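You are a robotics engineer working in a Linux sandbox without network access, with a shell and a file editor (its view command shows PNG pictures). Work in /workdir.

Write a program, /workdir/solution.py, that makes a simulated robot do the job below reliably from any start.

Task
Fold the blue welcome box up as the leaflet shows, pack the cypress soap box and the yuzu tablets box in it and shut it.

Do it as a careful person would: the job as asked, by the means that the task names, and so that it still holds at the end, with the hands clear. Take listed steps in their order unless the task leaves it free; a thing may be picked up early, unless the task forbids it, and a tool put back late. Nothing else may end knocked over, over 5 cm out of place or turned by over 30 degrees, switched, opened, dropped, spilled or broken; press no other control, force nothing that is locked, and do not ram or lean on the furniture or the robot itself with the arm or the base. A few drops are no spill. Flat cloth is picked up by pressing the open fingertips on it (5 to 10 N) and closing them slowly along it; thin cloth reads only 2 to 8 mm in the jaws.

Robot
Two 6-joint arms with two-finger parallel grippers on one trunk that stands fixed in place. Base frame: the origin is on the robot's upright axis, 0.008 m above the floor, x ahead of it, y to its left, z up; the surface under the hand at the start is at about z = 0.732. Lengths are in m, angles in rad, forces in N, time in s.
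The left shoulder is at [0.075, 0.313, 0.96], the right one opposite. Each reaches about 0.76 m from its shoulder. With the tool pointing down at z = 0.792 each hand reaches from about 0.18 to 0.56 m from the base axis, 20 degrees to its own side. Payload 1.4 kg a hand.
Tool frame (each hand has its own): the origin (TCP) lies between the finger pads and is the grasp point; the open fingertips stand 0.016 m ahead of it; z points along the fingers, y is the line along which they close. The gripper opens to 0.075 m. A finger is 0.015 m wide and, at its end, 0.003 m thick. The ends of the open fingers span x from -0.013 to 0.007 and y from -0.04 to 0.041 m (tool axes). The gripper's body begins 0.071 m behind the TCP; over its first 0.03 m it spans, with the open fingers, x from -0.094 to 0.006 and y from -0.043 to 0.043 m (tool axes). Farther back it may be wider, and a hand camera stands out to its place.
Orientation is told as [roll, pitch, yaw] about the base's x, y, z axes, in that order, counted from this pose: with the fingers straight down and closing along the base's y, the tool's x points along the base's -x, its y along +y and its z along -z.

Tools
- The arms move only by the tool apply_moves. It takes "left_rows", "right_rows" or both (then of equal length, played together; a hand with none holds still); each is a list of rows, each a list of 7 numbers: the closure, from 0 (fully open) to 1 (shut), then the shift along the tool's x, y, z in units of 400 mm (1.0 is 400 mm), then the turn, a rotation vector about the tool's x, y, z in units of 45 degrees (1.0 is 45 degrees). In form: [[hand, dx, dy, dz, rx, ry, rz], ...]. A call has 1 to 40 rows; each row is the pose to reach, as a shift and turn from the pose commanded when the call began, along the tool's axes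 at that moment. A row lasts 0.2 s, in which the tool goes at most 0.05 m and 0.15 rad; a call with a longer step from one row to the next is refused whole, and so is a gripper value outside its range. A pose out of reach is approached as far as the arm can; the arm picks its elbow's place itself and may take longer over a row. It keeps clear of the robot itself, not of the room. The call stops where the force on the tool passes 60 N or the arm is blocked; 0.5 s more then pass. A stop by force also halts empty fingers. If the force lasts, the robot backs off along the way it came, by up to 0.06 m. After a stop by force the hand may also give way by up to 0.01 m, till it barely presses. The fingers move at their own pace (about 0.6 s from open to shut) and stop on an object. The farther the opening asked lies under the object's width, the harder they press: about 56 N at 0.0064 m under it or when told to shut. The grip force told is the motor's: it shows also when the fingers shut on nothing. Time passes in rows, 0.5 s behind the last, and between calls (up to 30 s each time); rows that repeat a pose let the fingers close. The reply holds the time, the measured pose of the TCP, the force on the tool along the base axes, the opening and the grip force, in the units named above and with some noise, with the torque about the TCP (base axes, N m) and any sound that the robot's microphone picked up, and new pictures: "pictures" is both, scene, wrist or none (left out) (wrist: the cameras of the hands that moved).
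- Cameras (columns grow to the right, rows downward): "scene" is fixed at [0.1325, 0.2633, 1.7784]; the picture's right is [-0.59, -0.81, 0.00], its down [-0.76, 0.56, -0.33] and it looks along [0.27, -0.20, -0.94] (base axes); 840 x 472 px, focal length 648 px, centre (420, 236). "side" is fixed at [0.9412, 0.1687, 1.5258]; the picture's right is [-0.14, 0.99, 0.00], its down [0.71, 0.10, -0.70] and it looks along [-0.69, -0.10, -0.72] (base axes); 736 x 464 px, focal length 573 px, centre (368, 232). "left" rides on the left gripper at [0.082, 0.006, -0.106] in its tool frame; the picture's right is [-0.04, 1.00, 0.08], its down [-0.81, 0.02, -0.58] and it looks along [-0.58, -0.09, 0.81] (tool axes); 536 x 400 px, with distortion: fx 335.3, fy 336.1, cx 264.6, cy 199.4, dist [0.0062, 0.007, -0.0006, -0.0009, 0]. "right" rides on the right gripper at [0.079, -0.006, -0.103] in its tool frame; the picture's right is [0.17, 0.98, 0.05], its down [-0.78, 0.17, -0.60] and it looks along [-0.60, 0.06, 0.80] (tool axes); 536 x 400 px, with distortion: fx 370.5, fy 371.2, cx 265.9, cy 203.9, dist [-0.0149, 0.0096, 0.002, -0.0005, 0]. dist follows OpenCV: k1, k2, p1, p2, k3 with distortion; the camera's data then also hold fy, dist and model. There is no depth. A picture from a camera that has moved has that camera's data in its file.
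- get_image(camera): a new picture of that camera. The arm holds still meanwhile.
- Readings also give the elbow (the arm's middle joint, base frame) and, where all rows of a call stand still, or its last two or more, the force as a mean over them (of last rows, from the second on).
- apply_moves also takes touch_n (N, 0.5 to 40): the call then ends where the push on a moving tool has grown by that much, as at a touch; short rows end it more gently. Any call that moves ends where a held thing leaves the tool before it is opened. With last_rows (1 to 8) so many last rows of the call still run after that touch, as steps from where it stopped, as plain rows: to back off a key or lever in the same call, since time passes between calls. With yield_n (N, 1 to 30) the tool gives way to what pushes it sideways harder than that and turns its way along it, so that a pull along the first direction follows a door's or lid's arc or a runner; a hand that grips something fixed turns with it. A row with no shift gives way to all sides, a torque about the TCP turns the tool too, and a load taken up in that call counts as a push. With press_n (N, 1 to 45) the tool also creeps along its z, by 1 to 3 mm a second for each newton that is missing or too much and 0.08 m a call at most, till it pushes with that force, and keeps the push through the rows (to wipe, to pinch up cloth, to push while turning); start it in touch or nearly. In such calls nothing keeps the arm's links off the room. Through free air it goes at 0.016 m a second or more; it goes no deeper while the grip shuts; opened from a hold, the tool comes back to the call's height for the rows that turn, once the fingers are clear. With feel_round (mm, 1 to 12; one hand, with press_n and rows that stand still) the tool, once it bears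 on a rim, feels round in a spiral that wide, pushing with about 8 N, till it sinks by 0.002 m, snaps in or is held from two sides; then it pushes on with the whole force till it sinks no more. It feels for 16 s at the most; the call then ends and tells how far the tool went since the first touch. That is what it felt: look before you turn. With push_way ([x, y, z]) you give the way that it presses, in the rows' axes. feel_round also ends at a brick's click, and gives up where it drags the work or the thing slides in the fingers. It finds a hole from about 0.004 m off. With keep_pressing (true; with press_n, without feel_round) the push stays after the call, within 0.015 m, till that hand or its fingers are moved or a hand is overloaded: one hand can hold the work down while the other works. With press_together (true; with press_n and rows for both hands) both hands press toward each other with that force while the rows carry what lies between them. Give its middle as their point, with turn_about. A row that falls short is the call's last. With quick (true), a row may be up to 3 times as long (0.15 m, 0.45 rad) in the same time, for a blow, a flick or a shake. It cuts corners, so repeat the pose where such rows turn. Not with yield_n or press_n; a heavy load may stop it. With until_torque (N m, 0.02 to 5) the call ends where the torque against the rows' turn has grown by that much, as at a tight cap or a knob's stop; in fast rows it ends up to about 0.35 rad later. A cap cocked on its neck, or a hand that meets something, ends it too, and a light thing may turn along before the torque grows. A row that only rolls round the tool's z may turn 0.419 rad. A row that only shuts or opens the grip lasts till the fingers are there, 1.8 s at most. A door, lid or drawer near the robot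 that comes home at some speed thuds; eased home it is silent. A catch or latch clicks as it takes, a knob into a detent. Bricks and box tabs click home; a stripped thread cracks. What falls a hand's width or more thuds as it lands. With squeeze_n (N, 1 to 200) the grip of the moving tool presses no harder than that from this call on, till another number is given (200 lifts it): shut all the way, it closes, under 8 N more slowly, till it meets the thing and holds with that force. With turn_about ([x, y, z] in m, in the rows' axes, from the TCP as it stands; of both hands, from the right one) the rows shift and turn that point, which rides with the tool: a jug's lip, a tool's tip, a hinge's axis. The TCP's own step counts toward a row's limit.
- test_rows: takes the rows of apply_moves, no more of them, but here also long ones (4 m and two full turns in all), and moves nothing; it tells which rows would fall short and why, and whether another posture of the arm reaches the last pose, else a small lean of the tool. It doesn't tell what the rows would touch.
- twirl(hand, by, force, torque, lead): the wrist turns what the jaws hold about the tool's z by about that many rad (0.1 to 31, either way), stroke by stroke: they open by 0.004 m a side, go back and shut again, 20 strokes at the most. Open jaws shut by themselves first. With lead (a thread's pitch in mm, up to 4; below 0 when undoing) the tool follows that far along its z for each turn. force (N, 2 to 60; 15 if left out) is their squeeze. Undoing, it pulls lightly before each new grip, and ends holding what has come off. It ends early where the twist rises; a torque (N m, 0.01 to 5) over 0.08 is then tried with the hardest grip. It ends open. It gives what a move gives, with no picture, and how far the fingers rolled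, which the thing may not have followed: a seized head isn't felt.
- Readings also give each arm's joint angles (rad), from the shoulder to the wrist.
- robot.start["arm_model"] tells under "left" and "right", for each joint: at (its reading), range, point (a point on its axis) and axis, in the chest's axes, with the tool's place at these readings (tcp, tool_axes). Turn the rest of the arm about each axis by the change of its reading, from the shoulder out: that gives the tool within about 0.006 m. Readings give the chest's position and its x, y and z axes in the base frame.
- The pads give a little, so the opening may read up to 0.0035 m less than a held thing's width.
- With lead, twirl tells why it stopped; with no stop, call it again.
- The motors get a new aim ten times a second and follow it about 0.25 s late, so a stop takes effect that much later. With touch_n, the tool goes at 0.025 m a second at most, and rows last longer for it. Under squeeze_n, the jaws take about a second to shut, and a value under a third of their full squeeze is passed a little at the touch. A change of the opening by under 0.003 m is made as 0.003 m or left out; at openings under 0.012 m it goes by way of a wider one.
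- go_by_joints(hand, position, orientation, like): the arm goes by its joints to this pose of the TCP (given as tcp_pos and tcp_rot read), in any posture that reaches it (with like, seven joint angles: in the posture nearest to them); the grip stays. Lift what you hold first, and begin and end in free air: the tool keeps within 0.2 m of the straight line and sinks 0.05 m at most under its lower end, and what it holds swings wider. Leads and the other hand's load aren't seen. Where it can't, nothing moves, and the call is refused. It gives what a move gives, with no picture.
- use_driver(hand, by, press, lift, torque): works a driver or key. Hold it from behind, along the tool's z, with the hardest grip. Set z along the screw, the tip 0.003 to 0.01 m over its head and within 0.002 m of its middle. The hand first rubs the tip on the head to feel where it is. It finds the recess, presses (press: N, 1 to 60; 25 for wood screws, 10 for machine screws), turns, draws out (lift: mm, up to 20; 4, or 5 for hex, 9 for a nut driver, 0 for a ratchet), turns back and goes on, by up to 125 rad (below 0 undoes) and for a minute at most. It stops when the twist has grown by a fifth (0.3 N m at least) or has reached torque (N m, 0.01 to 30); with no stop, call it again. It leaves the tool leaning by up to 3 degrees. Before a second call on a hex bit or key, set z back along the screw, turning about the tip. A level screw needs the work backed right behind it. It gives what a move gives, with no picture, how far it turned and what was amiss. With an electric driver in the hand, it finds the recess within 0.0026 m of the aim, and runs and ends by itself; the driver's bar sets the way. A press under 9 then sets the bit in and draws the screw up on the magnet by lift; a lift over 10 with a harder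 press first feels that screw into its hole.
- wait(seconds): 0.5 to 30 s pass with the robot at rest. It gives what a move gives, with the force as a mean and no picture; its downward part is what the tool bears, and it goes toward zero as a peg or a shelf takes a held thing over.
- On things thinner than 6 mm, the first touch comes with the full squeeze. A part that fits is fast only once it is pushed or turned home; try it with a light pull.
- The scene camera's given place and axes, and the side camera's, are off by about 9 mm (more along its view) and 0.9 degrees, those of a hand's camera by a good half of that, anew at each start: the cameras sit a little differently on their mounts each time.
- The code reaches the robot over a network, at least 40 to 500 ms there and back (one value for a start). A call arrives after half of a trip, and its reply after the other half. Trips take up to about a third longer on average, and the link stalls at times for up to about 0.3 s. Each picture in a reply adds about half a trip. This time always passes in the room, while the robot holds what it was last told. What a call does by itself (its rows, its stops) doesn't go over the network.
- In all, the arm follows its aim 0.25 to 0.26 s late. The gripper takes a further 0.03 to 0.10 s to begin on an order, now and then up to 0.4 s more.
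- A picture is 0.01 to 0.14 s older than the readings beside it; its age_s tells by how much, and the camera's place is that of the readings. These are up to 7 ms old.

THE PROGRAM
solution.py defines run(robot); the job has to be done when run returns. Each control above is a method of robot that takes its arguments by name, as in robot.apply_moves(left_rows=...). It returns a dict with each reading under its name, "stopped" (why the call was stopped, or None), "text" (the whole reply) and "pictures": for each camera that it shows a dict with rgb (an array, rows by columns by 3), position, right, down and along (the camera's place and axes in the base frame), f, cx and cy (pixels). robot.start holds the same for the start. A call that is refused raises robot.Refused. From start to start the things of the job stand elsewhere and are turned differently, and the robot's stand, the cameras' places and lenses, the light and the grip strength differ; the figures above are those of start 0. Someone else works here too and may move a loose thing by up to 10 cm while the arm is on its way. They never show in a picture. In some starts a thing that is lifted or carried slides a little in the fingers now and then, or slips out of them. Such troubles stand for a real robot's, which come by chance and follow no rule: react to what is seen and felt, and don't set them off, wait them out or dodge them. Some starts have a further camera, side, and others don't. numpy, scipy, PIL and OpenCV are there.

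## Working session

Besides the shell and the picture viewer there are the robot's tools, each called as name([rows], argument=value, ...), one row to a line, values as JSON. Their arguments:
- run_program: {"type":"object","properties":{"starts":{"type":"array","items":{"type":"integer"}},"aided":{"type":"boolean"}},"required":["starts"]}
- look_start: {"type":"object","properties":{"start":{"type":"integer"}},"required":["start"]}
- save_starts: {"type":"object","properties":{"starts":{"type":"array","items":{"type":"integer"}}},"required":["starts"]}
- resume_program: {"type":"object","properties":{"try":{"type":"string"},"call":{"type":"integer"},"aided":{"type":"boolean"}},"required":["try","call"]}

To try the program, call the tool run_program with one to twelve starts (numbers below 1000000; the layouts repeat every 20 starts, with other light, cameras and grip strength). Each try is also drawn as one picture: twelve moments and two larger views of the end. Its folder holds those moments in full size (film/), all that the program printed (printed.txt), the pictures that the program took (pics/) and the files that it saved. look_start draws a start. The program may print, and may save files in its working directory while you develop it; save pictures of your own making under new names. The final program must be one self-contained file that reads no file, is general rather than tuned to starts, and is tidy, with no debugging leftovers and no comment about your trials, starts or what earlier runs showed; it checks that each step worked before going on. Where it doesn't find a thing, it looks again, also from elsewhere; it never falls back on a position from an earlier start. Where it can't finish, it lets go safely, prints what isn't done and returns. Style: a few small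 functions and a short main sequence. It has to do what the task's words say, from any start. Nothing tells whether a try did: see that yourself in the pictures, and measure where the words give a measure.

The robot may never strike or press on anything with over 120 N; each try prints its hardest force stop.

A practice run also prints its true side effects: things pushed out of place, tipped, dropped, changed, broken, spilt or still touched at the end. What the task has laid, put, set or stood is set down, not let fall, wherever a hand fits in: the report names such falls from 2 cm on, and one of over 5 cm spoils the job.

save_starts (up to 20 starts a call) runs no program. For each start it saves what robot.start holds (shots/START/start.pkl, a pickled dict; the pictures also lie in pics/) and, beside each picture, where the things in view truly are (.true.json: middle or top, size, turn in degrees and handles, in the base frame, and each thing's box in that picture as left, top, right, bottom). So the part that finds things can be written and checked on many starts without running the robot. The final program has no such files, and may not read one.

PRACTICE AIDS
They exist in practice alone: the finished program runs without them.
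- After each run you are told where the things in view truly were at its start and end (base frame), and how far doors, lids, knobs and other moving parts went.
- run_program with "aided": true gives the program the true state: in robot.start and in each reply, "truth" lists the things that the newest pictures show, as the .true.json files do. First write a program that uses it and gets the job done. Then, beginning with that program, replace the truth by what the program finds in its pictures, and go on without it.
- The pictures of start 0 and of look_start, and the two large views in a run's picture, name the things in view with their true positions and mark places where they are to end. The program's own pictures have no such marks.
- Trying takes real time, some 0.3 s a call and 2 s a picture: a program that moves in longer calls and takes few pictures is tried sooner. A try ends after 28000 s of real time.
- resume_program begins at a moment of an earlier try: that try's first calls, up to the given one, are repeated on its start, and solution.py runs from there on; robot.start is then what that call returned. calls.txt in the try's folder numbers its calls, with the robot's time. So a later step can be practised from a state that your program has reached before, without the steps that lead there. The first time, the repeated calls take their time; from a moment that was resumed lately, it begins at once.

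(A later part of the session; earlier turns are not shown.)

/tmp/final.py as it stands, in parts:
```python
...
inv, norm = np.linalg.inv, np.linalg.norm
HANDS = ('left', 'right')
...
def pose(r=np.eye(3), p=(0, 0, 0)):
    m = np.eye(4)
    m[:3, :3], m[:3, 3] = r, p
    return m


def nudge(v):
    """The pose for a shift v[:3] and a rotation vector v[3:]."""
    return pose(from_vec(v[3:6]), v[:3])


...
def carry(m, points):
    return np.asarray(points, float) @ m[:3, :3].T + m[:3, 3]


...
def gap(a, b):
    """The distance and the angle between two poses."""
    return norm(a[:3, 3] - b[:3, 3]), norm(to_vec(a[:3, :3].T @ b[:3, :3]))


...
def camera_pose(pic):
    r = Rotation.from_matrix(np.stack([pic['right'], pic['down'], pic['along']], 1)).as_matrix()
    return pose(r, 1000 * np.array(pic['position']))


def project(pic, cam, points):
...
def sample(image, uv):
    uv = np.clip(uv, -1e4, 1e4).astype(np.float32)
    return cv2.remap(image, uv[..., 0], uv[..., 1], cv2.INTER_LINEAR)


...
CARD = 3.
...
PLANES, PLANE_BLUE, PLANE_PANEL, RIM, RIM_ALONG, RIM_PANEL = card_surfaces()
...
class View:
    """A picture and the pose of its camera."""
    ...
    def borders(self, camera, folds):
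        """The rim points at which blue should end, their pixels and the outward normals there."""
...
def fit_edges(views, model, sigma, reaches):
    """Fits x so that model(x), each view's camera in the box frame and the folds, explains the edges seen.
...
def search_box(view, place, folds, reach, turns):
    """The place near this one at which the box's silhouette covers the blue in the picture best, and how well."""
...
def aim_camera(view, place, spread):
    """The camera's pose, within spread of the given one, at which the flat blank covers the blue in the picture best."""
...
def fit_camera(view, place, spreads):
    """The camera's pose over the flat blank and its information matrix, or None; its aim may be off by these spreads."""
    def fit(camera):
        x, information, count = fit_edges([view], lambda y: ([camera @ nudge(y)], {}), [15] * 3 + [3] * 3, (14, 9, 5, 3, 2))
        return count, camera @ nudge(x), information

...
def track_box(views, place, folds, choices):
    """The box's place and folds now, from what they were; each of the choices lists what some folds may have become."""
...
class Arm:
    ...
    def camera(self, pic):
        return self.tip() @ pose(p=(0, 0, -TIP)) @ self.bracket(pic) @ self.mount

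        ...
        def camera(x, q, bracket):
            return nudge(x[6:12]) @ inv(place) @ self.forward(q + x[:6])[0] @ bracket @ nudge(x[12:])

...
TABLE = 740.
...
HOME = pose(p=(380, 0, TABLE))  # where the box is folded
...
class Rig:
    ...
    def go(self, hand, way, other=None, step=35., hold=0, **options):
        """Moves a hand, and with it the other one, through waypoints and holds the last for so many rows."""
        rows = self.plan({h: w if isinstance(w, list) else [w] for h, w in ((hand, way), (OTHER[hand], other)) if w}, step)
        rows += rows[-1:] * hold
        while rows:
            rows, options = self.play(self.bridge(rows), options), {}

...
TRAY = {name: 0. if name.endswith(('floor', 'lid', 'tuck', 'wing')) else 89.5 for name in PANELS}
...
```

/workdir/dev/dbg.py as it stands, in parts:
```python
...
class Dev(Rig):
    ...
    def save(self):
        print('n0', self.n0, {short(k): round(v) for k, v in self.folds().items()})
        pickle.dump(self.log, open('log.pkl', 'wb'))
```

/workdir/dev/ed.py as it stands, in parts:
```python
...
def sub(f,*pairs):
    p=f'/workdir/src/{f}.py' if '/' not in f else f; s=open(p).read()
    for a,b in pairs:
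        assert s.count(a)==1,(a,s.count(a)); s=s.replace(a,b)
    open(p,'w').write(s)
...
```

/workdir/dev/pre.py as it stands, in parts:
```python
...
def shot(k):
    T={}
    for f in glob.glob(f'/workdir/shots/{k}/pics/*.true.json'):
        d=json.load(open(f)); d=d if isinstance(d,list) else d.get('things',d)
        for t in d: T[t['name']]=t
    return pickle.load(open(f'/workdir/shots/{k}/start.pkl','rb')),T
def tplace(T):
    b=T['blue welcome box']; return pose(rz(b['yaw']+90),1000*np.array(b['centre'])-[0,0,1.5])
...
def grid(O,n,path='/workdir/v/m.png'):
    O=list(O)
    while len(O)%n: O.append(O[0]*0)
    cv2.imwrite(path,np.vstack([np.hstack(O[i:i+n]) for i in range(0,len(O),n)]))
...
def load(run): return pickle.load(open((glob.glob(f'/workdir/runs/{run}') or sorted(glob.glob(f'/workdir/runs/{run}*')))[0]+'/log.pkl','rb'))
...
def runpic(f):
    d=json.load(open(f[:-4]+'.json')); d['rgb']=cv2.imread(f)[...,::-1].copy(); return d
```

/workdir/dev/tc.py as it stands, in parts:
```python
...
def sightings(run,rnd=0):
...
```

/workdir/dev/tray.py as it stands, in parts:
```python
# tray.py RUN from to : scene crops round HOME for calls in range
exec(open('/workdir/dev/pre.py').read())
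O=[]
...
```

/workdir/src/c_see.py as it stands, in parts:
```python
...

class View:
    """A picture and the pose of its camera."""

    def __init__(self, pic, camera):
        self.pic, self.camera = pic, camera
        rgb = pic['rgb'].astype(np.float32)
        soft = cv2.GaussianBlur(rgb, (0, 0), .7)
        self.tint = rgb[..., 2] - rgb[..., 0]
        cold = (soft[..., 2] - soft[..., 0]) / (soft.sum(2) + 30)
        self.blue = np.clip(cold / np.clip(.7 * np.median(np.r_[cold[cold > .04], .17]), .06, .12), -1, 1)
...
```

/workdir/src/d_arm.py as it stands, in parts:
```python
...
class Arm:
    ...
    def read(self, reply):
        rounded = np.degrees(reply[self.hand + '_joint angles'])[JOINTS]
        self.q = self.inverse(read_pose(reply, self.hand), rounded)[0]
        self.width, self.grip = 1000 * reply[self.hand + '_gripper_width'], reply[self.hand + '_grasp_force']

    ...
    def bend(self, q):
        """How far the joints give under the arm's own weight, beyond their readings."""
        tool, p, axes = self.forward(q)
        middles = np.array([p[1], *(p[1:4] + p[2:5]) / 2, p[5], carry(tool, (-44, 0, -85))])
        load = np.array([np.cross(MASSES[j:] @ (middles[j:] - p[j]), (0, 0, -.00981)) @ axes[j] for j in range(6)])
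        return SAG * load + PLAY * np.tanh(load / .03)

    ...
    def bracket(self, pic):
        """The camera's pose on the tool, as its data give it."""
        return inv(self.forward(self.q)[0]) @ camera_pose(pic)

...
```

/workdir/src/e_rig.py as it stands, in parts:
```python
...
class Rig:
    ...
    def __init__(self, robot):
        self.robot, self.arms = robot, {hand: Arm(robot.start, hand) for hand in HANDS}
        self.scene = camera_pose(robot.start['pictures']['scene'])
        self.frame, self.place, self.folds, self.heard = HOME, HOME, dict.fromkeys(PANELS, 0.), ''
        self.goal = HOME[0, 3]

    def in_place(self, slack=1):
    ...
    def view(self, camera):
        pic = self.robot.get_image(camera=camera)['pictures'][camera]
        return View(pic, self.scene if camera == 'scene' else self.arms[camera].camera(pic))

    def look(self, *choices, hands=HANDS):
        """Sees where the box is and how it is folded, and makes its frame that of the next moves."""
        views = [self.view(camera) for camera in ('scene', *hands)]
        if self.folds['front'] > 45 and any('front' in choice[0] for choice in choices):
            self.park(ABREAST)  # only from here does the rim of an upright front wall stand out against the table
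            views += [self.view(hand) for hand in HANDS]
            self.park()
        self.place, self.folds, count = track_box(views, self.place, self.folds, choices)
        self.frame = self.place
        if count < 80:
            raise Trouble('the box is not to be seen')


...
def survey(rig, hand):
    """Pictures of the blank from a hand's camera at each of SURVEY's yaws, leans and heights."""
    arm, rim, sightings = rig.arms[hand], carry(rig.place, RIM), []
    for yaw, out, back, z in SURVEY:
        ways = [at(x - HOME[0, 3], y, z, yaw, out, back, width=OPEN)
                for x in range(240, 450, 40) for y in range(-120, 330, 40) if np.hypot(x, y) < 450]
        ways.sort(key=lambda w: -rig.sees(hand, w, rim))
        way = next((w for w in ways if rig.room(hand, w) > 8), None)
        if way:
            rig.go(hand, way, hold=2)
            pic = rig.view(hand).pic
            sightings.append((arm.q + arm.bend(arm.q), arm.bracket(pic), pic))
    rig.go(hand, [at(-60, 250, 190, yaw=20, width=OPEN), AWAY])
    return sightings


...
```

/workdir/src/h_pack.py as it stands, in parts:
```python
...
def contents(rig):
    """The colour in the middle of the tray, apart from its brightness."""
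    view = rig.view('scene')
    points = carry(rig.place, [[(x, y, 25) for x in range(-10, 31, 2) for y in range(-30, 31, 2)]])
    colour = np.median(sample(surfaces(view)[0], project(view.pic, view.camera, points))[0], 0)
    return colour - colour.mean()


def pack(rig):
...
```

View /workdir/v/m.png

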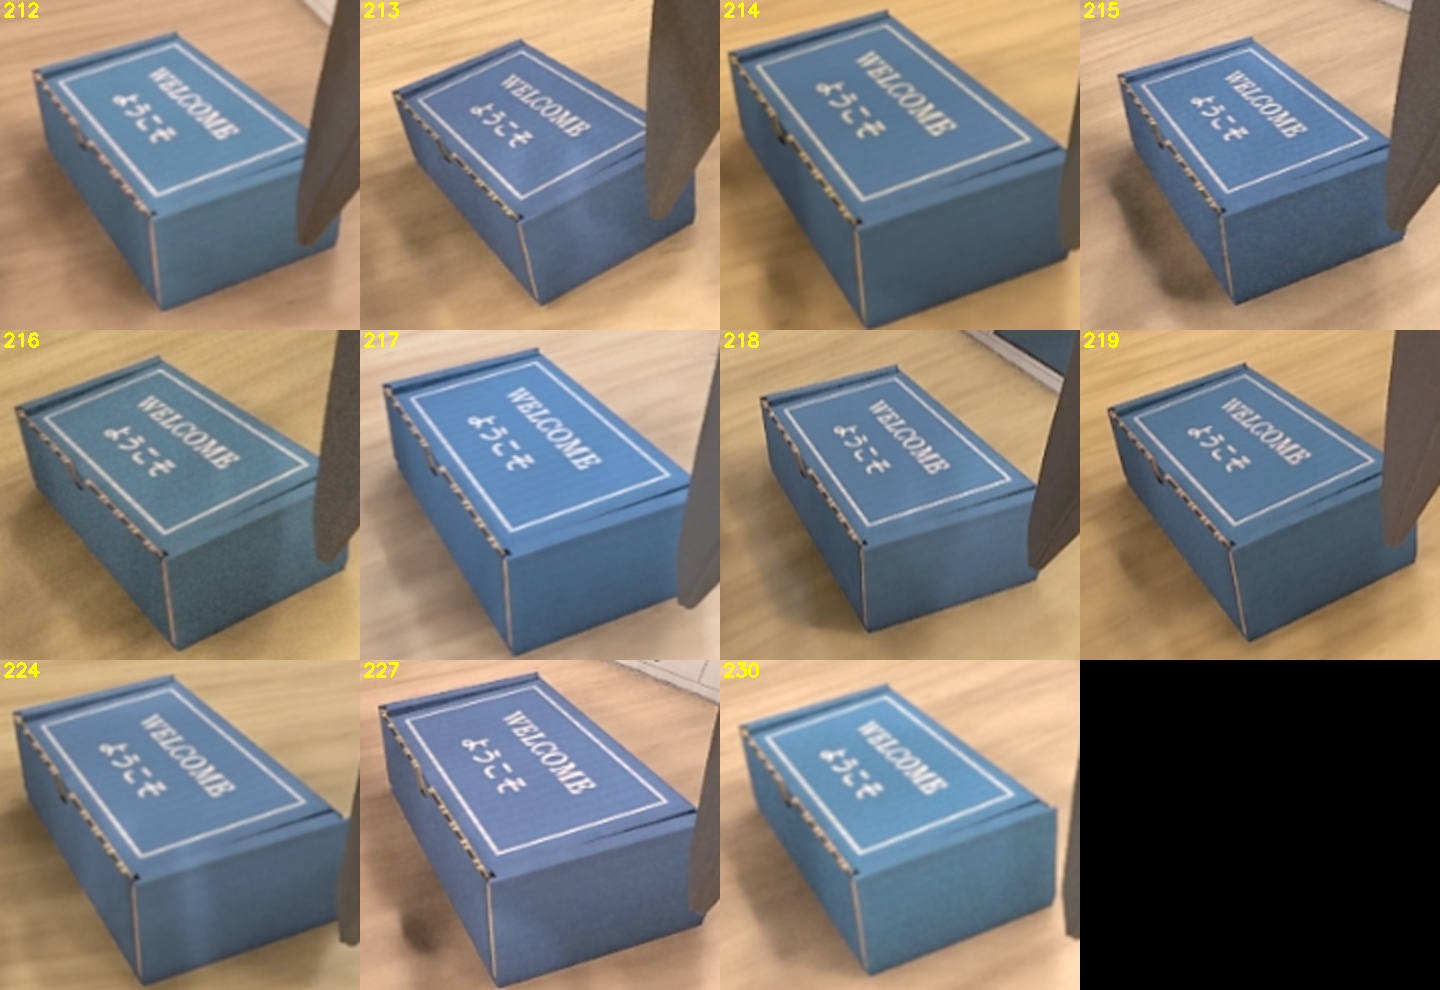

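View /workdir/v/t.png

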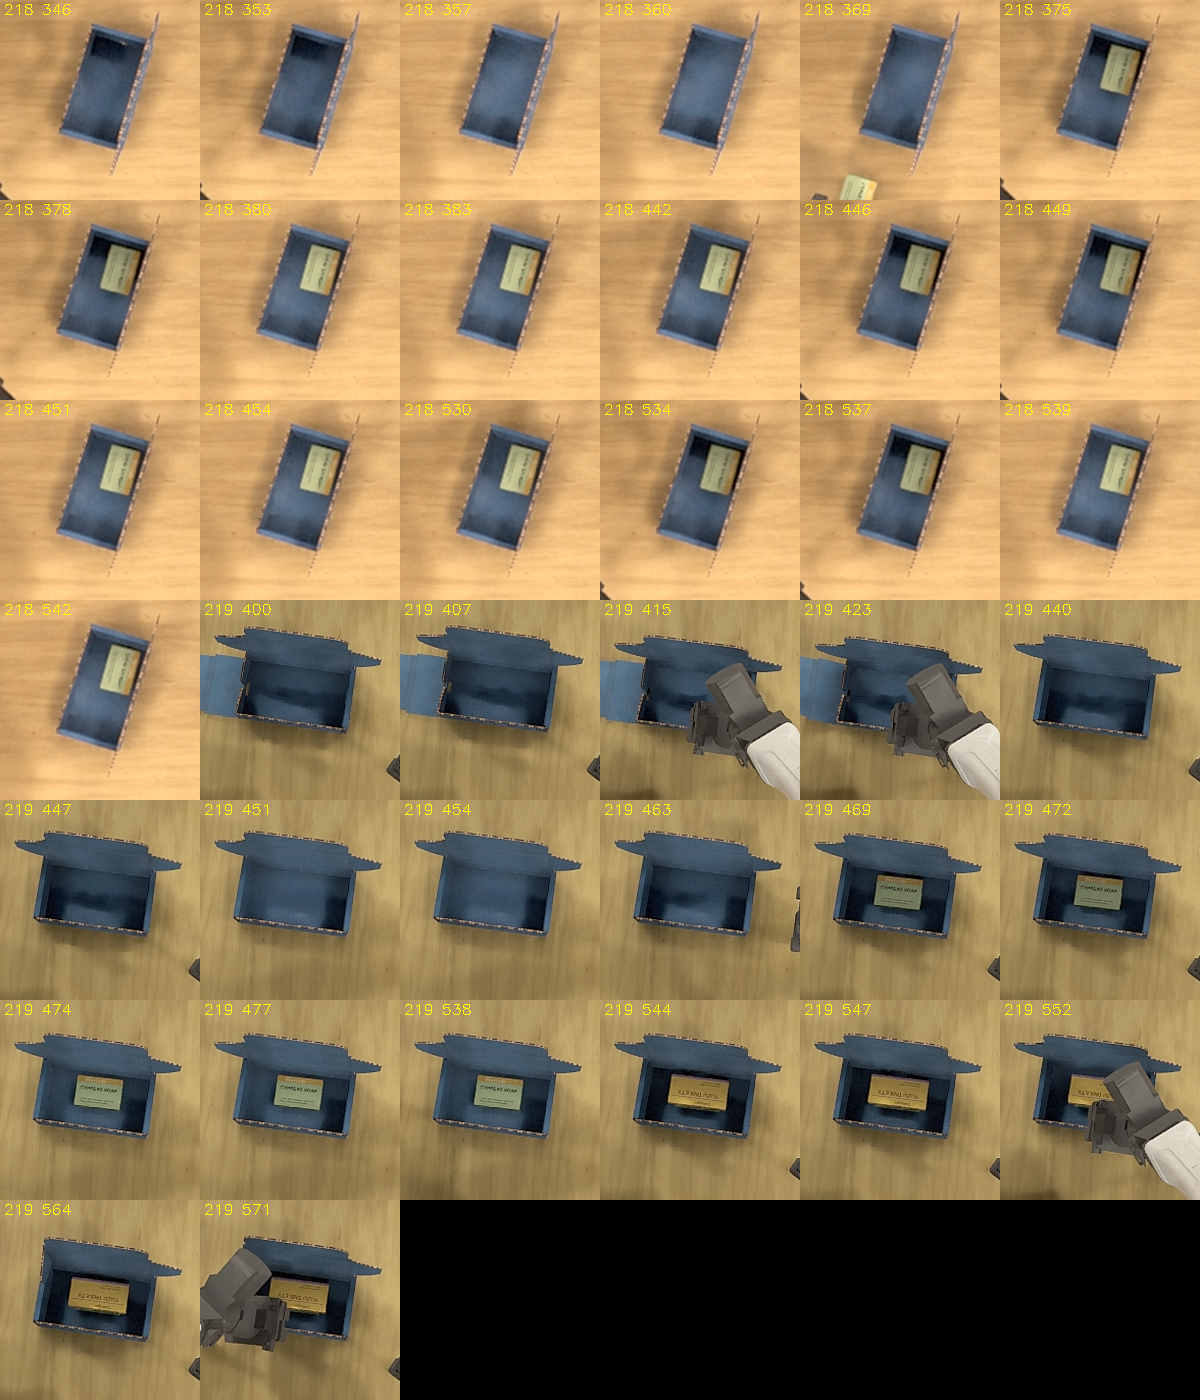

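```bash
cd /workdir && ls runs/106_start218/pics/*.png | sed 's/.*\///;s/.png//' | awk -F_ '$1>=355 && $1<=612' | tr '\n' ' '; cat > /tmp/d.py <<'EOF'
exec(open('/workdir/dev/pre.py').read())
O=[]
for f in sorted(glob.glob('/workdir/runs/106_start218/pics/*.png')):
    n,c=f.split('/')[-1][:-4].split('_'); n=int(n)
    if n in (357,362,364,369,442,446,530,534,603,609) or (n in(387,458) ):
        im=cv2.imread(f)
        if c=='scene':
            p=runpic(f); uv=project(p,camera_pose(p),np.array([(420,0,760),(420,400,760)])); s=190/norm(uv[1]-uv[0])
            d=(uv[1]-uv[0])/norm(uv[1]-uv[0]); R=s*np.array([[-d[0],-d[1]],[d[1],-d[0]]])
            im=cv2.warpAffine(im,np.c_[R,(200,150)-R@uv[0]],(400,300),flags=cv2.INTER_CUBIC)
        else: im=cv2.resize(im,(400,300))
        cv2.putText(im,f'{n} {c}',(3,14),0,.5,(0,255,255),1); O.append(im)
grid(O,4)
EOF
python3 /tmp/d.py; grep -n "def holds_item" -A5 src/d_arm.py; grep -n "^def attempt" -A14 src/*.py
```

```text
355_right 357_scene 358_left 359_right 360_scene 362_right 364_right 369_scene 375_scene 376_left 377_right 378_scene 380_scene 381_left 382_right 383_scene 385_left 387_left 442_scene 446_scene 447_left 448_right 449_scene 451_scene 452_left 453_right 454_scene 456_left 458_left 530_scene 534_scene 535_left 536_right 537_scene 539_scene 540_left 541_right 542_scene 544_left 546_left 603_scene 609_scene 610_left 611_right 612_scene 42:    def holds_item(self):
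43-        return 36 < self.width < 62 and self.grip > 1
44-
45-    def settle(self, width):
46-        """Takes the measured pose as the commanded one, as the robot does after a stop."""
47-        self.told = Row(self.q, self.forward(self.q)[0], self.tip(), np.r_[width, 0, 0, 0])
src/g_fold.py:27:def attempt(rig, action, *args):
src/g_fold.py-28-    """Carries an action out and leaves both hands parked; tells whether it ran to its end."""
src/g_fold.py-29-    try:
src/g_fold.py-30-        action(rig, *args)
src/g_fold.py-31-        rig.park()
src/g_fold.py-32-        return True
src/g_fold.py-33-    except Trouble:
src/g_fold.py-34-        rig.retreat()
src/g_fold.py-35-        return False
src/g_fold.py-36-
src/g_fold.py-37-
src/g_fold.py-38-def loose_parts(rig):
src/g_fold.py-39-    """How the walls and the ears may stand now; while the lid is low, the box may as well rest on that."""
src/g_fold.py-40-    folds = rig.folds
src/g_fold.py-41-    if folds['back'] < 45:
```

View /workdir/v/m.png

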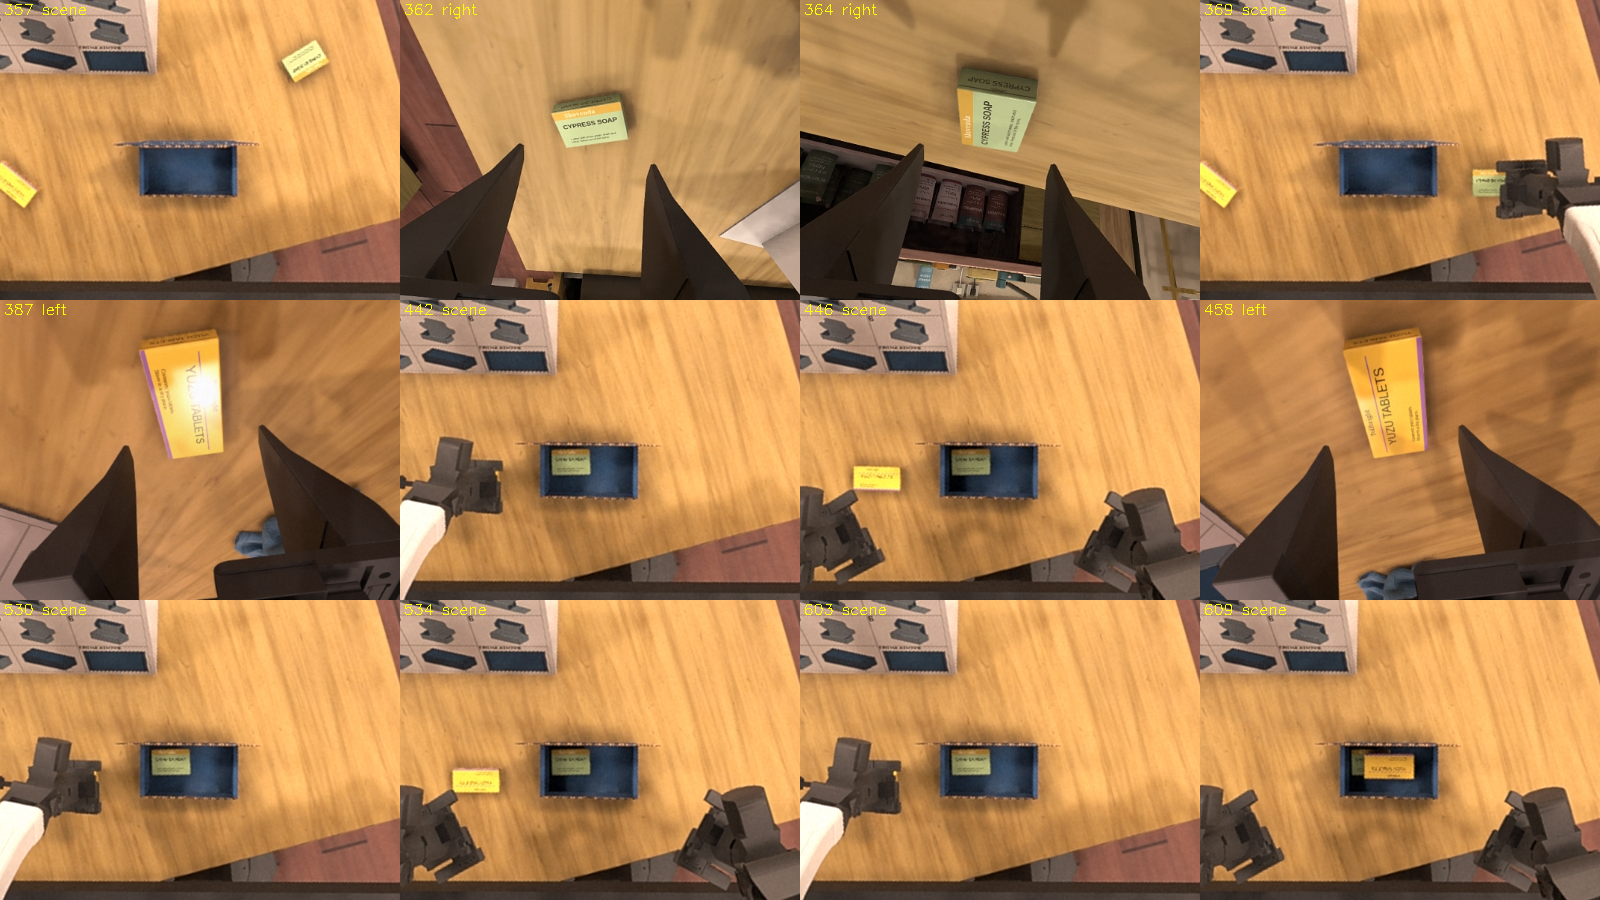

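```bash
cd /workdir && grep -n "hands=" src/*.py; grep -n "look" dev/hook.py | head -20; cat > /tmp/e.py <<'EOF'
exec(open('/workdir/dev/pre.py').read())
from multiprocessing import Pool
def one(d):
    pic=runpic(d+'/pics/002_scene.png'); v=View(pic,camera_pose(pic))
    place,score=search_box(v,pose(p=(340,0,TABLE)),{},280,range(-70,71,2)); fit=fit_camera(v,place,[1])
    if not fit: return d,None
    cam=place@fit[0]
    P=sorted((int(f.split('/')[-1].split('_')[0]),f.split('_')[-1][:-4]) for f in glob.glob(d+'/pics/*.png')); out=[]
    for a,b,c in zip(P,P[1:],P[2:]):
        if c[1]=='scene' and a[1]==b[1]!='scene' and b[0]-a[0]<=3 and a[0]>250:
            v=View(runpic(d+f'/pics/{c[0]:03d}_scene.png'),cam)
            p,f,count=track_box([v],HOME,TRAY,[])
            out.append((c[0],int(count),len(v.borders(inv(p)@cam,f)[0])))
    return d[-3:],out
with Pool(2) as p:
    for r in p.map(one,sorted(glob.glob('/workdir/runs/10[356]_*'))): print(*r)
EOF
python3 /tmp/e.py
```

```text
src/e_rig.py:151:    def look(self, *choices, hands=HANDS):
src/g_fold.py:244:    rig.look(hands=[OTHER[hand]])
src/g_fold.py:336:    rig.look(angles('back', 66, 96), side_states(hand), hands=[hand])
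src/h_pack.py:150:    rig.look(hands=[])
src/i_shut.py:93:            rig.look(hands=[OTHER[hand]])
22:        if f.f_code.co_name not in ('where', 'note', 'call', 'play', 'go', 'view', 'run', 'attempt', 'dev_attempt', 'dev_play', 'dev_look', '<listcomp>', '<genexpr>', '<dictcomp>', 'carry_to'):
47:_play, _view, _look, _attempt, _spot, _find, _fb = Rig.play, Rig.view, Rig.look, attempt, spot_items, find_items, find_blank
62:def dev_look(rig, *choices, hands=HANDS):
64:    try: _look(rig, *choices, hands=hands)
66:        record(rig, 'look', before=before, choices=choices, hands=hands); f = tfolds(); names = {k for c in choices for d in c for k in d} - {'floor'}
67:        if D.truth: say(f"  look {ints(xyw(rig.place))} e{ints(xyw(inv(tbox()) @ rig.place))} " + ' '.join(f'{short(k)}{f[k]:.0f}{v - f[k]:+.0f}' for k, v in rig.folds.items() if k in names or abs(v - f[k]) > (4 if ' ' not in k else 15) or abs(f[k] - D.lastf.get(k, 0)) > 4))
68:        else: say(f"  look {ints(xyw(rig.place))} " + ' '.join(f'{short(k)}{v:.0f}' for k, v in rig.folds.items() if k in names))
99:Rig.play, Rig.view, Rig.look, attempt = dev_play, dev_view, dev_look, dev_attempt
100 [(401, 261, 317), (571, 272, 317)]
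101 [(397, 165, 315), (577, 178, 314)]
102 [(394, 224, 321), (541, 199, 322)]
103 [(406, 264, 319), (514, 207, 319)]
104 [(388, 215, 315), (405, 219, 315), (499, 223, 315)]
105 [(480, 222, 311), (617, 229, 311)]
106 [(422, 168, 336), (602, 172, 336)]
107 [(517, 191, 332), (633, 172, 333)]
108 [(400, 264, 331), (482, 235, 331)]
109 [(364, 189, 316), (456, 212, 316)]
110 [(414, 166, 316), (553, 169, 316)]
111 [(414, 229, 314), (713, 239, 314), (892, 243, 314)]
104 [(400, 247, 316), (477, 246, 316)]
112 [(406, 281, 333), (477, 290, 332)]
113 [(579, 199, 321), (760, 167, 321)]
114 [(427, 254, 318), (551, 236, 318)]
115 [(420, 130, 320), (649, 175, 318)]
116 [(390, 197, 313), (570, 203, 311)]
117 [(387, 219, 336), (404, 241, 336), (500, 214, 337)]
118 [(396, 221, 357), (417, 187, 352), (505, 188, 354)]
119 [(451, 267, 350), (516, 204, 296)]
124 [(382, 211, 319), (399, 218, 319), (466, 222, 319)]
137 [(377, 216, 322), (473, 226, 321)]
154 [(479, 244, 344), (583, 247, 346)]
212 [(425, 256, 354), (724, 290, 354), (795, 286, 354)]
213 [(417, 271, 347), (438, 225, 347), (638, 227, 347)]
214 [(417, 216, 351), (519, 219, 352)]
215 [(403, 239, 342), (606, 168, 343)]
216 [(418, 228, 352), (584, 230, 352)]
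217 [(376, 315, 373), (478, 244, 345)]
218 [(369, 97, 351), (442, 72, 350), (530, 74, 347), (603, 78, 350)]
219 [(463, 168, 317), (538, 167, 319)]
224 [(382, 230, 336), (399, 237, 336), (481, 239, 335)]
227 [(534, 227, 302), (652, 131, 303)]
230 [(474, 203, 320), (621, 201, 319)]
/workdir/runs/106_start231 None
```

```bash
cd /workdir; cat > /tmp/f.py <<'EOF'
exec(open('/workdir/dev/pre.py').read())
from multiprocessing import Pool
np.set_printoptions(precision=2)
def one(k):
    s,T=shot(k); pic=s['pictures']['scene']; v=View(pic,camera_pose(pic))
    place,score=search_box(v,pose(p=(340,0,TABLE)),{},280,range(-70,71,2))
    cam=inv(place)@aim_camera(v,place,1)
    x,info,count=fit_edges([v],lambda y:([cam@nudge(y)],{}),[15]*3+[3]*3,(14,9,5,3,2))
    _,uv,n=v.borders(cam@nudge(x),{})
    pts=np.array([[(a,b,3) for a in range(-90,240,6) for b in range(-80,81,6)]])
    c=np.median(sample(pic['rgb'].astype(np.float32),project(pic,cam@nudge(x),pts))[0],0)
    H=[]
    for h in HANDS:
        im=s['pictures'][h]['rgb'].astype(float); w=np.median(im[20:150,100:436].reshape(-1,3),0); H.append(w[2]/w[0])
    return k,score,count/len(uv),c[2]/c[0],c.sum()/3,gap(place,tplace(T))[0],*H,1000*norm(np.array(pic['position'])-(.38,0,.74))/pic['f']
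with Pool(2) as p: R=np.array(p.map(one,sorted(map(int,os.listdir('/workdir/shots')))))
np.save('/tmp/R.npy',R)
print('k score frac B/R bright gap woodL woodR mm/px')
for j in (1,2,3,4,6,7): print(j); print(R[np.argsort(R[:,j])[:5]])
print(R[np.argsort(-R[:,3])[:4]]); print(R[np.argsort(-R[:,4])[:3]]); print(R[np.argsort(-R[:,5])[:3]])
EOF
python3 /tmp/f.py
```

```text
k score frac B/R bright gap woodL woodR mm/px
1
[[357.     0.42   0.49   1.51 103.91  11.5    0.6    1.8    2.92]
 [306.     0.45   0.57   1.51  84.98  14.5    0.4    1.5    2.08]
 [314.     0.49   0.6    1.47  88.76   8.02   0.49   1.38   1.65]
 [363.     0.53   0.51   1.65  72.32   9.34   1.35   1.41   1.56]
 [343.     0.54   0.51   1.93  94.84   9.76   0.44   1.64   1.68]]
2
[[231.     0.76   0.13   1.24  80.35   6.87   0.53   0.56   2.45]
 [369.     0.61   0.45   1.94  79.43  11.88   0.46   1.69   1.78]
 [357.     0.42   0.49   1.51 103.91  11.5    0.6    1.8    2.92]
 [343.     0.54   0.51   1.93  94.84   9.76   0.44   1.64   1.68]
 [363.     0.53   0.51   1.65  72.32   9.34   1.35   1.41   1.56]]
3
[[231.     0.76   0.13   1.24  80.35   6.87   0.53   0.56   2.45]
 [301.     0.89   0.65   1.37  80.16  16.65   0.45   0.63   1.79]
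 [ 11.     0.91   0.8    1.44  78.22  14.26   0.42   0.48   1.73]
 [304.     0.94   0.81   1.45 102.45  24.88   0.4    0.5    1.74]
 [ 25.     0.59   0.57   1.46  94.69   7.5    0.58   1.46   2.88]]
4
[[362.     0.82   0.63   2.07  66.54  18.23   1.19   0.72   1.6 ]
 [326.     0.58   0.53   1.62  66.83   9.07   1.46   1.74   1.6 ]
 [300.     0.75   0.51   2.37  68.76   9.07   0.54   0.86   1.92]
 [323.     0.75   0.57   1.69  70.94  13.65   1.45   1.45   1.85]
 [363.     0.53   0.51   1.65  72.32   9.34   1.35   1.41   1.56]]
6
[[379.     0.94   0.81   1.73  91.38   9.71   0.33   1.24   1.62]
 [364.     0.91   0.81   1.63  84.19  19.16   0.35   0.39   2.23]
 [353.     0.8    0.63   1.71 124.9    8.38   0.35   1.64   1.83]
 [329.     0.95   0.8    1.63  92.34  23.18   0.39   0.45   1.71]
 [306.     0.45   0.57   1.51  84.98  14.5    0.4    1.5    2.08]]
7
[[364.     0.91   0.81   1.63  84.19  19.16   0.35   0.39   2.23]
 [318.     0.89   0.72   1.78  95.46  17.47   0.45   0.44   1.77]
 [354.     0.93   0.79   2.08 132.09  21.91   0.41   0.44   2.65]
 [361.     0.93   0.81   1.64 105.96  16.04   0.41   0.44   1.81]
 [329.     0.95   0.8    1.63  92.34  23.18   0.39   0.45   1.71]]
[[300.     0.75   0.51   2.37  68.76   9.07   0.54   0.86   1.92]
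 [373.     0.85   0.56   2.32 103.17  15.04   0.53   1.27   1.85]
 [334.     0.93   0.78   2.25 100.05  26.99   0.54   0.56   2.32]
 [341.     0.93   0.78   2.23 110.72  29.48   0.43   0.56   1.96]]
[[ 10.     0.93   0.81   1.91 157.05  12.26   0.57   0.54   3.01]
 [354.     0.93   0.79   2.08 132.09  21.91   0.41   0.44   2.65]
 [378.     0.92   0.79   2.21 127.88  40.31   0.5    0.58   2.22]]
[[378.     0.92   0.79   2.21 127.88  40.31   0.5    0.58   2.22]
 [335.     0.89   0.8    1.6  100.52  40.25   0.5    0.62   1.95]
 [355.     0.89   0.8    1.81  97.25  34.24   1.66   0.45   1.82]]
```

```bash
cd /workdir && cat dev/ed.py && grep -n "^def sample" -A4 src/*.py && grep -n "^def carry(" -A3 src/*.py && sed -n 45,62p dev/hook.py | cut -c1-260 && sed -n '76,140p' dev/hook.py | cut -c1-260
```

```text
import re
def sub(f,*pairs):
    p=f'/workdir/src/{f}.py' if '/' not in f else f; s=open(p).read()
    for a,b in pairs:
        assert s.count(a)==1,(a,s.count(a)); s=s.replace(a,b)
    open(p,'w').write(s)
def fn(f,name,new):
    p=f'/workdir/src/{f}.py'; s=open(p).read()
    m=re.search(r'^( *)def '+name+r'\([^\n]*\n(?:\1 [^\n]*\n|\n(?=\1 ))*',s,re.M)
    open(p,'w').write(s[:m.start()]+new.lstrip('\n')+(s[m.end():] if new else s[m.end():].lstrip('\n')))
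src/a_geo.py:102:def sample(image, uv):
src/a_geo.py-103-    uv = np.clip(uv, -1e4, 1e4).astype(np.float32)
src/a_geo.py-104-    return cv2.remap(image, uv[..., 0], uv[..., 1], cv2.INTER_LINEAR)
src/a_geo.py-105-
src/a_geo.py-106-
src/a_geo.py:67:def carry(m, points):
src/a_geo.py-68-    return np.asarray(points, float) @ m[:3, :3].T + m[:3, 3]
src/a_geo.py-69-
src/a_geo.py-70-
    D.log.append(dict(kind=kind, n=D.n, tag=where(), frame=rig.frame, place=rig.place, folds=dict(rig.folds), tbox=tbox(), tfolds=tfolds(), items={n: (tpose(n), D.truth[n]) for n in D.truth if n.endswith(('soap box', 'tablets box'))},
                      qs={h: a.q for h, a in rig.arms.items()}, ws={h: a.width for h, a in rig.arms.items()}, **k))
_play, _view, _look, _attempt, _spot, _find, _fb = Rig.play, Rig.view, Rig.look, attempt, spot_items, find_items, find_blank
def dev_play(rig, rows, options):
    last = rows[:40][-1]
    try: return _play(rig, rows, options)
    finally:
        record(rig, 'move')
        for c, p in (D.reply.get('pictures') or {}).items():
            if c != 'side': record(rig, 'pic', cam=c, pic=p, camera=rig.scene if c == 'scene' else rig.arms[c].camera(p))
        f = tfolds(); ch = {k: v for k, v in f.items() if abs(v - D.shown.get(k, 0)) > 1.5}; D.shown.update(ch)
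        e = ' '.join(f"{h[0]} {ints(rig.own(h, a.tip())[:2, 3])},{rig.own(h, a.tip())[2, 3]:.{int(where().startswith(SL))}f} e{ints((rig.own(h, a.tip()) - rig.own(h, last[h].tip))[:3, 3])}" + (f" w{a.width:.0f}" if abs(a.width - last[h].effort[0]) > 2 else '')
        b = xyw(inv(rig.place) @ tbox()) if D.truth and D.W is not None else [0]
        say(f"{where()} {' '.join(f'{short(k)}={v:.0f}' for k, v in ch.items())}|{'box ' + ints(b) if max(map(abs, b)) > 2.5 else ''}| {e}" + ''.join(f' {f[k] if k in f else D.reply[k]:.1f}' for k in FINE), 1)
def dev_view(rig, camera):
    v = _view(rig, camera); record(rig, 'pic', cam=camera, pic=v.pic, camera=v.camera); D.log[-1]['tag'] = sys._getframe(1).f_code.co_name + ' ' + sys._getframe(2).f_code.co_name
    return v
def dev_look(rig, *choices, hands=HANDS):
    def act(*a):
        try: action(*a)
        except Trouble as e: say(f'TROUBLE {e}'); raise
    o = _attempt(rig, act, *args)
    if ONCE: raise SystemExit
    if action.__name__ in ('put_in', 'set_aside', 'close_lid') and D.truth:
        say('  ' + ' '.join(f"{n[0]} {ints(xyw(inv(tbox()) @ tpose(n)))} z{1000 * (t['foot_top_z'][0] - D.truth['blue welcome box']['foot_top_z'][0]):.0f} t{t['tilt']}" for n, t in D.truth.items() if n.endswith(('soap box', 'tablets box'))))
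    return o
def item_text(i):
    T = [tpose(n) for n in D.truth if n.endswith(('soap box', 'tablets box'))]
    e = min((xyw(inv(t) @ i.place) for t in T), key=lambda e: norm(e[:2])) if T else None
    return f"{i.score:.2f}@{ints(i.place[:2, 3])}" + (f" e{ints([*e[:2], (e[2] + 90) % 180 - 90])}" if e is not None and norm(e[:2]) < 40 else '')
def spot_items(rig, count):
    o = _spot(rig, count); say('  spot ' + ' | '.join(map(item_text, o))); return o
def find_items(view, centre, reach, *a):
    o = _find(view, centre, reach, *a)
    if reach < 200: say('  near ' + ' | '.join(map(item_text, o[:2])))
    return o
_contents = contents
def contents(rig):
    o = _contents(rig); say('  near c' + ints(100 * o)); return o
def find_blank(rig):
    _fb(rig); say(f'blank {ints(xyw(rig.place))}')
Rig.play, Rig.view, Rig.look, attempt = dev_play, dev_view, dev_look, dev_attempt
def run(robot):
    first = 0
    try:
        if 'arm_model' in robot.start and not RESUME: rig = Rig(Proxy(robot))
        else:
            S = pickle.load(open(glob.glob(f'/workdir/runs/{RESUME[0]}*')[0] + '/states.pkl', 'rb')); s = pickle.loads(S[RESUME[1]])
            rig = Rig.__new__(Rig); rig.goal = 380.; vars(rig).update(s['rig']); rig.arms = {}; D.W, D.truth, D.n, first = s['W'], s['truth'], RESUME[1], s['step']; D.reply = robot.start; D.shown = tfolds()
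            for h, v in s['arms'].items(): rig.arms[h] = Arm.__new__(Arm); vars(rig.arms[h]).update(v, told=Row(*v['told']))
            rig.robot = Proxy(robot); rig.folds.update(FIX)
            for h, a in rig.arms.items():
                if not hasattr(a, 'lens'): a.lens = rig.view(h).pic; a.eye = pose(p=(0, 0, -TIP)) @ a.bracket(a.lens)
        D.rig, D.step = rig, first
        if DO: exec(DO, {**globals(), 'rig': rig}); raise SystemExit
        for D.step in range(first, len(STEPS)):
            STEPS[D.step][1](rig)
            if D.step == 0:
                if D.truth: D.W = rig.place @ inv(tbox())
                say('cal ' + ' '.join(f'{ints(a.offsets)} m{ints(a.mount[:3, 3])}' for a in rig.arms.values()) + (f' W{ints(xyw(inv(HOME) @ D.W @ HOME))}' if D.truth else '')); snapshot(rig)
        say('DONE')
    except Trouble as e: say(f'FAILED {e}')
    except SystemExit: say('STOP')
    except Exception: say('CRASH ' + traceback.format_exc()[-700:].replace('\n', ' // '))
    finally:
        print(D.lines[-1][2], round(time.time() - D.t0), 's')
        pickle.dump(D.states, open('states.pkl', 'wb'))
        pickle.dump(dict(log=D.log, arms={h: dict(vars(a), told=None) for h, a in D.rig.arms.items()}), open('log.pkl', 'wb'))
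FIX, ONCE, FINE, DO = {}, False, (), None
```

```bash
cd /workdir && python3 - <<'EOF'
exec(open('dev/ed.py').read())
sub('e_rig',
("""        self.goal = HOME[0, 3]
""","""        self.goal, self.gains = HOME[0, 3], dict.fromkeys(('scene', *HANDS), 1.)
"""),
("""        pic = self.robot.get_image(camera=camera)['pictures'][camera]
        return View(pic, self.scene if camera == 'scene' else self.arms[camera].camera(pic))
""","""        pic, gain = self.robot.get_image(camera=camera)['pictures'][camera], self.gains[camera]
        pic = {**pic, 'rgb': cv2.transform(pic['rgb'], np.diag([gain ** -.5, 1, gain ** .5]))}
        return View(pic, self.scene if camera == 'scene' else self.arms[camera].camera(pic))

    def balance(self, camera):
        \"\"\"Raises a camera's blue against its red where a warm cast makes the flat blank look grey.\"\"\"
        view, points = self.view(camera), list(product(range(-90, 240, 10), range(-80, 81, 10), [CARD]))
        red, _, blue = sample(view.pic['rgb'], project(view.pic, view.camera, carry(self.place, [points])))[0].T
        if red.any():
            ratio = np.median(blue[red > 0] / red[red > 0]) / self.gains[camera]
            self.gains[camera] = 1.55 / np.clip(ratio, 1, 1.55)
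"""),
("        if count < 80:","        if count < min(80, 30 * len(views)):"),
("""        view = rig.view('scene')
        place, score = search_box(view, pose(p=(340, 0, TABLE)), {}, 280, range(-70, 71, 2))
        fit = score > .55 and fit_camera(view, place, [1])
        if fit:
            rig.place, rig.scene = place, place @ fit[0]
""","""        rig.place, score = search_box(rig.view('scene'), pose(p=(340, 0, TABLE)), {}, 280, range(-70, 71, 2))
        rig.balance('scene')
        fit = score > .55 and fit_camera(rig.view('scene'), rig.place, [1])
        if fit:
            rig.scene = rig.place @ fit[0]
"""),
("""            rig.go(hand, way, hold=2)
            pic = rig.view(hand).pic
""","""            rig.go(hand, way, hold=2)
            if not sightings:
                rig.balance(hand)
            pic = rig.view(hand).pic
"""))
EOF
cat > /tmp/g.py <<'EOF'
exec(open('/workdir/dev/pre.py').read())
import types
from multiprocessing import Pool
np.set_printoptions(precision=2)
# ratio as balance() would measure it on the first survey picture of logged runs, against the ratio over all survey pictures
def one(d):
    L=pickle.load(open(d+'/log.pkl','rb'))['log']; row=[int(d.split('start')[1])]
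    for h in HANDS:
        E=[e for e in L if e['kind']=='pic' and e['cam']==h and e['tag'].startswith('survey')]; r=[]
        if not E: return None
        for e in E:
            pts=list(product(range(-90,240,10),range(-80,81,10),[CARD]))
            red,_,blue=sample(e['pic']['rgb'],project(e['pic'],e['camera'],carry(e['place'],[pts])))[0].T
            q=blue[red>0]/red[red>0]; r.append((np.median(q),np.percentile(q,75),(q>1.2).mean(),len(q)))
        row+=[*r[0],np.median([x[1] for x in r])]
    return row
F={}
for d in sorted(glob.glob('/workdir/runs/*')):
    if os.path.exists(d+'/pics/002_scene.png') and os.path.exists(d+'/log.pkl') and d.split('/')[-1]>'060' and len(glob.glob(d+'/pics/*.png'))>40: F[int(d.split('start')[1])]=d
with Pool(2) as p: R=np.array([r for r in p.map(one,list(F.values())) if r])
print(len(R)); 
for j in (1,3,6,8): print(R[np.argsort(R[:,j])[:4]])
pic=runpic('/workdir/runs/106_start231/pics/002_scene.png'); g=1.55/1.24
pic['rgb']=cv2.transform(pic['rgb'],np.diag([g**-.5,1,g**.5])); v=View(pic,camera_pose(pic)); print(pic['rgb'].dtype)
place,score=search_box(v,pose(p=(340,0,TABLE)),{},280,range(-70,71,2)); cam=inv(place)@aim_camera(v,place,1)
print(score,fit_edges([v],lambda y:([cam@nudge(y)],{}),[15]*3+[3]*3,(14,9,5,3,2))[::2])
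s,T=shot(231); a=s['pictures']['scene']['rgb']; print(type(a),a.dtype,a.flags['C_CONTIGUOUS'],(cv2.transform(a,np.eye(3))==a).all())
EOF
python3 /tmp/g.py
```

```text
numpy/_core/fromnumeric.py:3860: RuntimeWarning: Mean of empty slice.
  return _methods._mean(a, axis=axis, dtype=dtype,
numpy/_core/_methods.py:144: RuntimeWarning: invalid value encountered in scalar divide
  ret = ret.dtype.type(ret / rcount)
numpy/_core/fromnumeric.py:3860: RuntimeWarning: Mean of empty slice.
  return _methods._mean(a, axis=axis, dtype=dtype,
numpy/_core/_methods.py:144: RuntimeWarning: invalid value encountered in scalar divide
  ret = ret.dtype.type(ret / rcount)
multiprocessing.pool.RemoteTraceback: 
"""
Traceback (most recent call last):
  File "/tmp/g.py", line 14, in one
    q=blue[red>0]/red[red>0]; r.append((np.median(q),np.percentile(q,75),(q>1.2).mean(),len(q)))
                                                     ~~~~~~~~~~~~~^^^^^^
IndexError: index -1 is out of bounds for axis 0 with size 0
"""

The above exception was the direct cause of the following exception:

Traceback (most recent call last):
  File "/tmp/g.py", line 20, in <module>
    with Pool(2) as p: R=np.array([r for r in p.map(one,list(F.values())) if r])
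                                              ~~~~~^^^^^^^^^^^^^^^^^^^^^^
IndexError: index -1 is out of bounds for axis 0 with size 0
```

```bash
cd /workdir && cp keep/src_103/e_rig.py src/e_rig.py && python3 - <<'EOF'
exec(open('dev/ed.py').read())
sub('c_see',
("""class View:
""",'''def cooled(pic, gain):
    """A picture with its blue raised against its red."""
    return {**pic, 'rgb': cv2.transform(pic['rgb'], np.diag([gain ** -.5, 1, gain ** .5]))}


class View:
'''))
sub('e_rig',
("""        self.goal = HOME[0, 3]
""","""        self.goal, self.gains = HOME[0, 3], dict.fromkeys(('scene', *HANDS), 1.)
"""),
("""        pic = self.robot.get_image(camera=camera)['pictures'][camera]
        return View(pic, self.scene if camera == 'scene' else self.arms[camera].camera(pic))
""","""        pic = cooled(self.robot.get_image(camera=camera)['pictures'][camera], self.gains[camera])
        return View(pic, self.scene if camera == 'scene' else self.arms[camera].camera(pic))

    def balance(self, camera, views):
        \"\"\"Undoes a camera's warm cast, where the flat blank looks grey in these views; gives them corrected.\"\"\"
        points = carry(self.place, [list(product(range(-90, 240, 10), range(-80, 81, 10), [CARD]))])
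        red, _, blue = np.vstack([sample(v.pic['rgb'], project(v.pic, v.camera, points))[0] for v in views]).T
        gain = 1.55 / np.clip(np.percentile(np.r_[blue[red > 0] / red[red > 0], 2], 70), 1, 1.55)
        self.gains[camera] *= gain
        return [View(cooled(view.pic, gain), view.camera) for view in views]
"""),
("        if count < 80:","        if count < min(80, 30 * len(views)):"),
("""        place, score = search_box(view, pose(p=(340, 0, TABLE)), {}, 280, range(-70, 71, 2))
        fit = score > .55 and fit_camera(view, place, [1])
        if fit:
            rig.place, rig.scene = place, place @ fit[0]
""","""        rig.place, score = search_box(view, pose(p=(340, 0, TABLE)), {}, 280, range(-70, 71, 2))
        fit = score > .55 and fit_camera(*rig.balance('scene', [view]), rig.place, [1])
        if fit:
            rig.scene = rig.place @ fit[0]
"""),
("    arm, rim, sightings = rig.arms[hand], carry(rig.place, RIM), []\n","    arm, rim, postures, views = rig.arms[hand], carry(rig.place, RIM), [], []\n"),
("""            pic = rig.view(hand).pic
            sightings.append((arm.q + arm.bend(arm.q), arm.bracket(pic), pic))
""","""            postures.append(arm.q + arm.bend(arm.q))
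            views.append(rig.view(hand))
"""),
("    return sightings\n","    return [(q, arm.bracket(view.pic), view.pic) for q, view in zip(postures, rig.balance(hand, views))]\n"))
EOF
grep -n "def bracket" -A6 src/d_arm.py; grep -n "def camera" -A4 src/d_arm.py | head; grep -n "def read" -A10 src/d_arm.py
```

```text
89:    def bracket(self, pic):
90-        """The camera's pose on the tool, as its data give it."""
91-        return inv(self.forward(self.q)[0]) @ camera_pose(pic)
92-
93-    def camera(self, pic):
94-        return self.tip() @ pose(p=(0, 0, -TIP)) @ self.bracket(pic) @ self.mount
95-
93:    def camera(self, pic):
94-        return self.tip() @ pose(p=(0, 0, -TIP)) @ self.bracket(pic) @ self.mount
95-
96-    def sees(self, tip, points):
97-        """How many of the points the camera has in view at that pose of the tip."""
--
128:        def camera(x, q, bracket):
129-            return nudge(x[6:12]) @ inv(place) @ self.forward(q + x[:6])[0] @ bracket @ nudge(x[12:])
130-
131-        def misses(x):
37:    def read(self, reply):
38-        rounded = np.degrees(reply[self.hand + '_joint angles'])[JOINTS]
39-        self.q = self.inverse(read_pose(reply, self.hand), rounded)[0]
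40-        self.width, self.grip = 1000 * reply[self.hand + '_gripper_width'], reply[self.hand + '_grasp_force']
41-
42-    def holds_item(self):
43-        return 36 < self.width < 62 and self.grip > 1
44-
45-    def settle(self, width):
46-        """Takes the measured pose as the commanded one, as the robot does after a stop."""
47-        self.told = Row(self.q, self.forward(self.q)[0], self.tip(), np.r_[width, 0, 0, 0])
```

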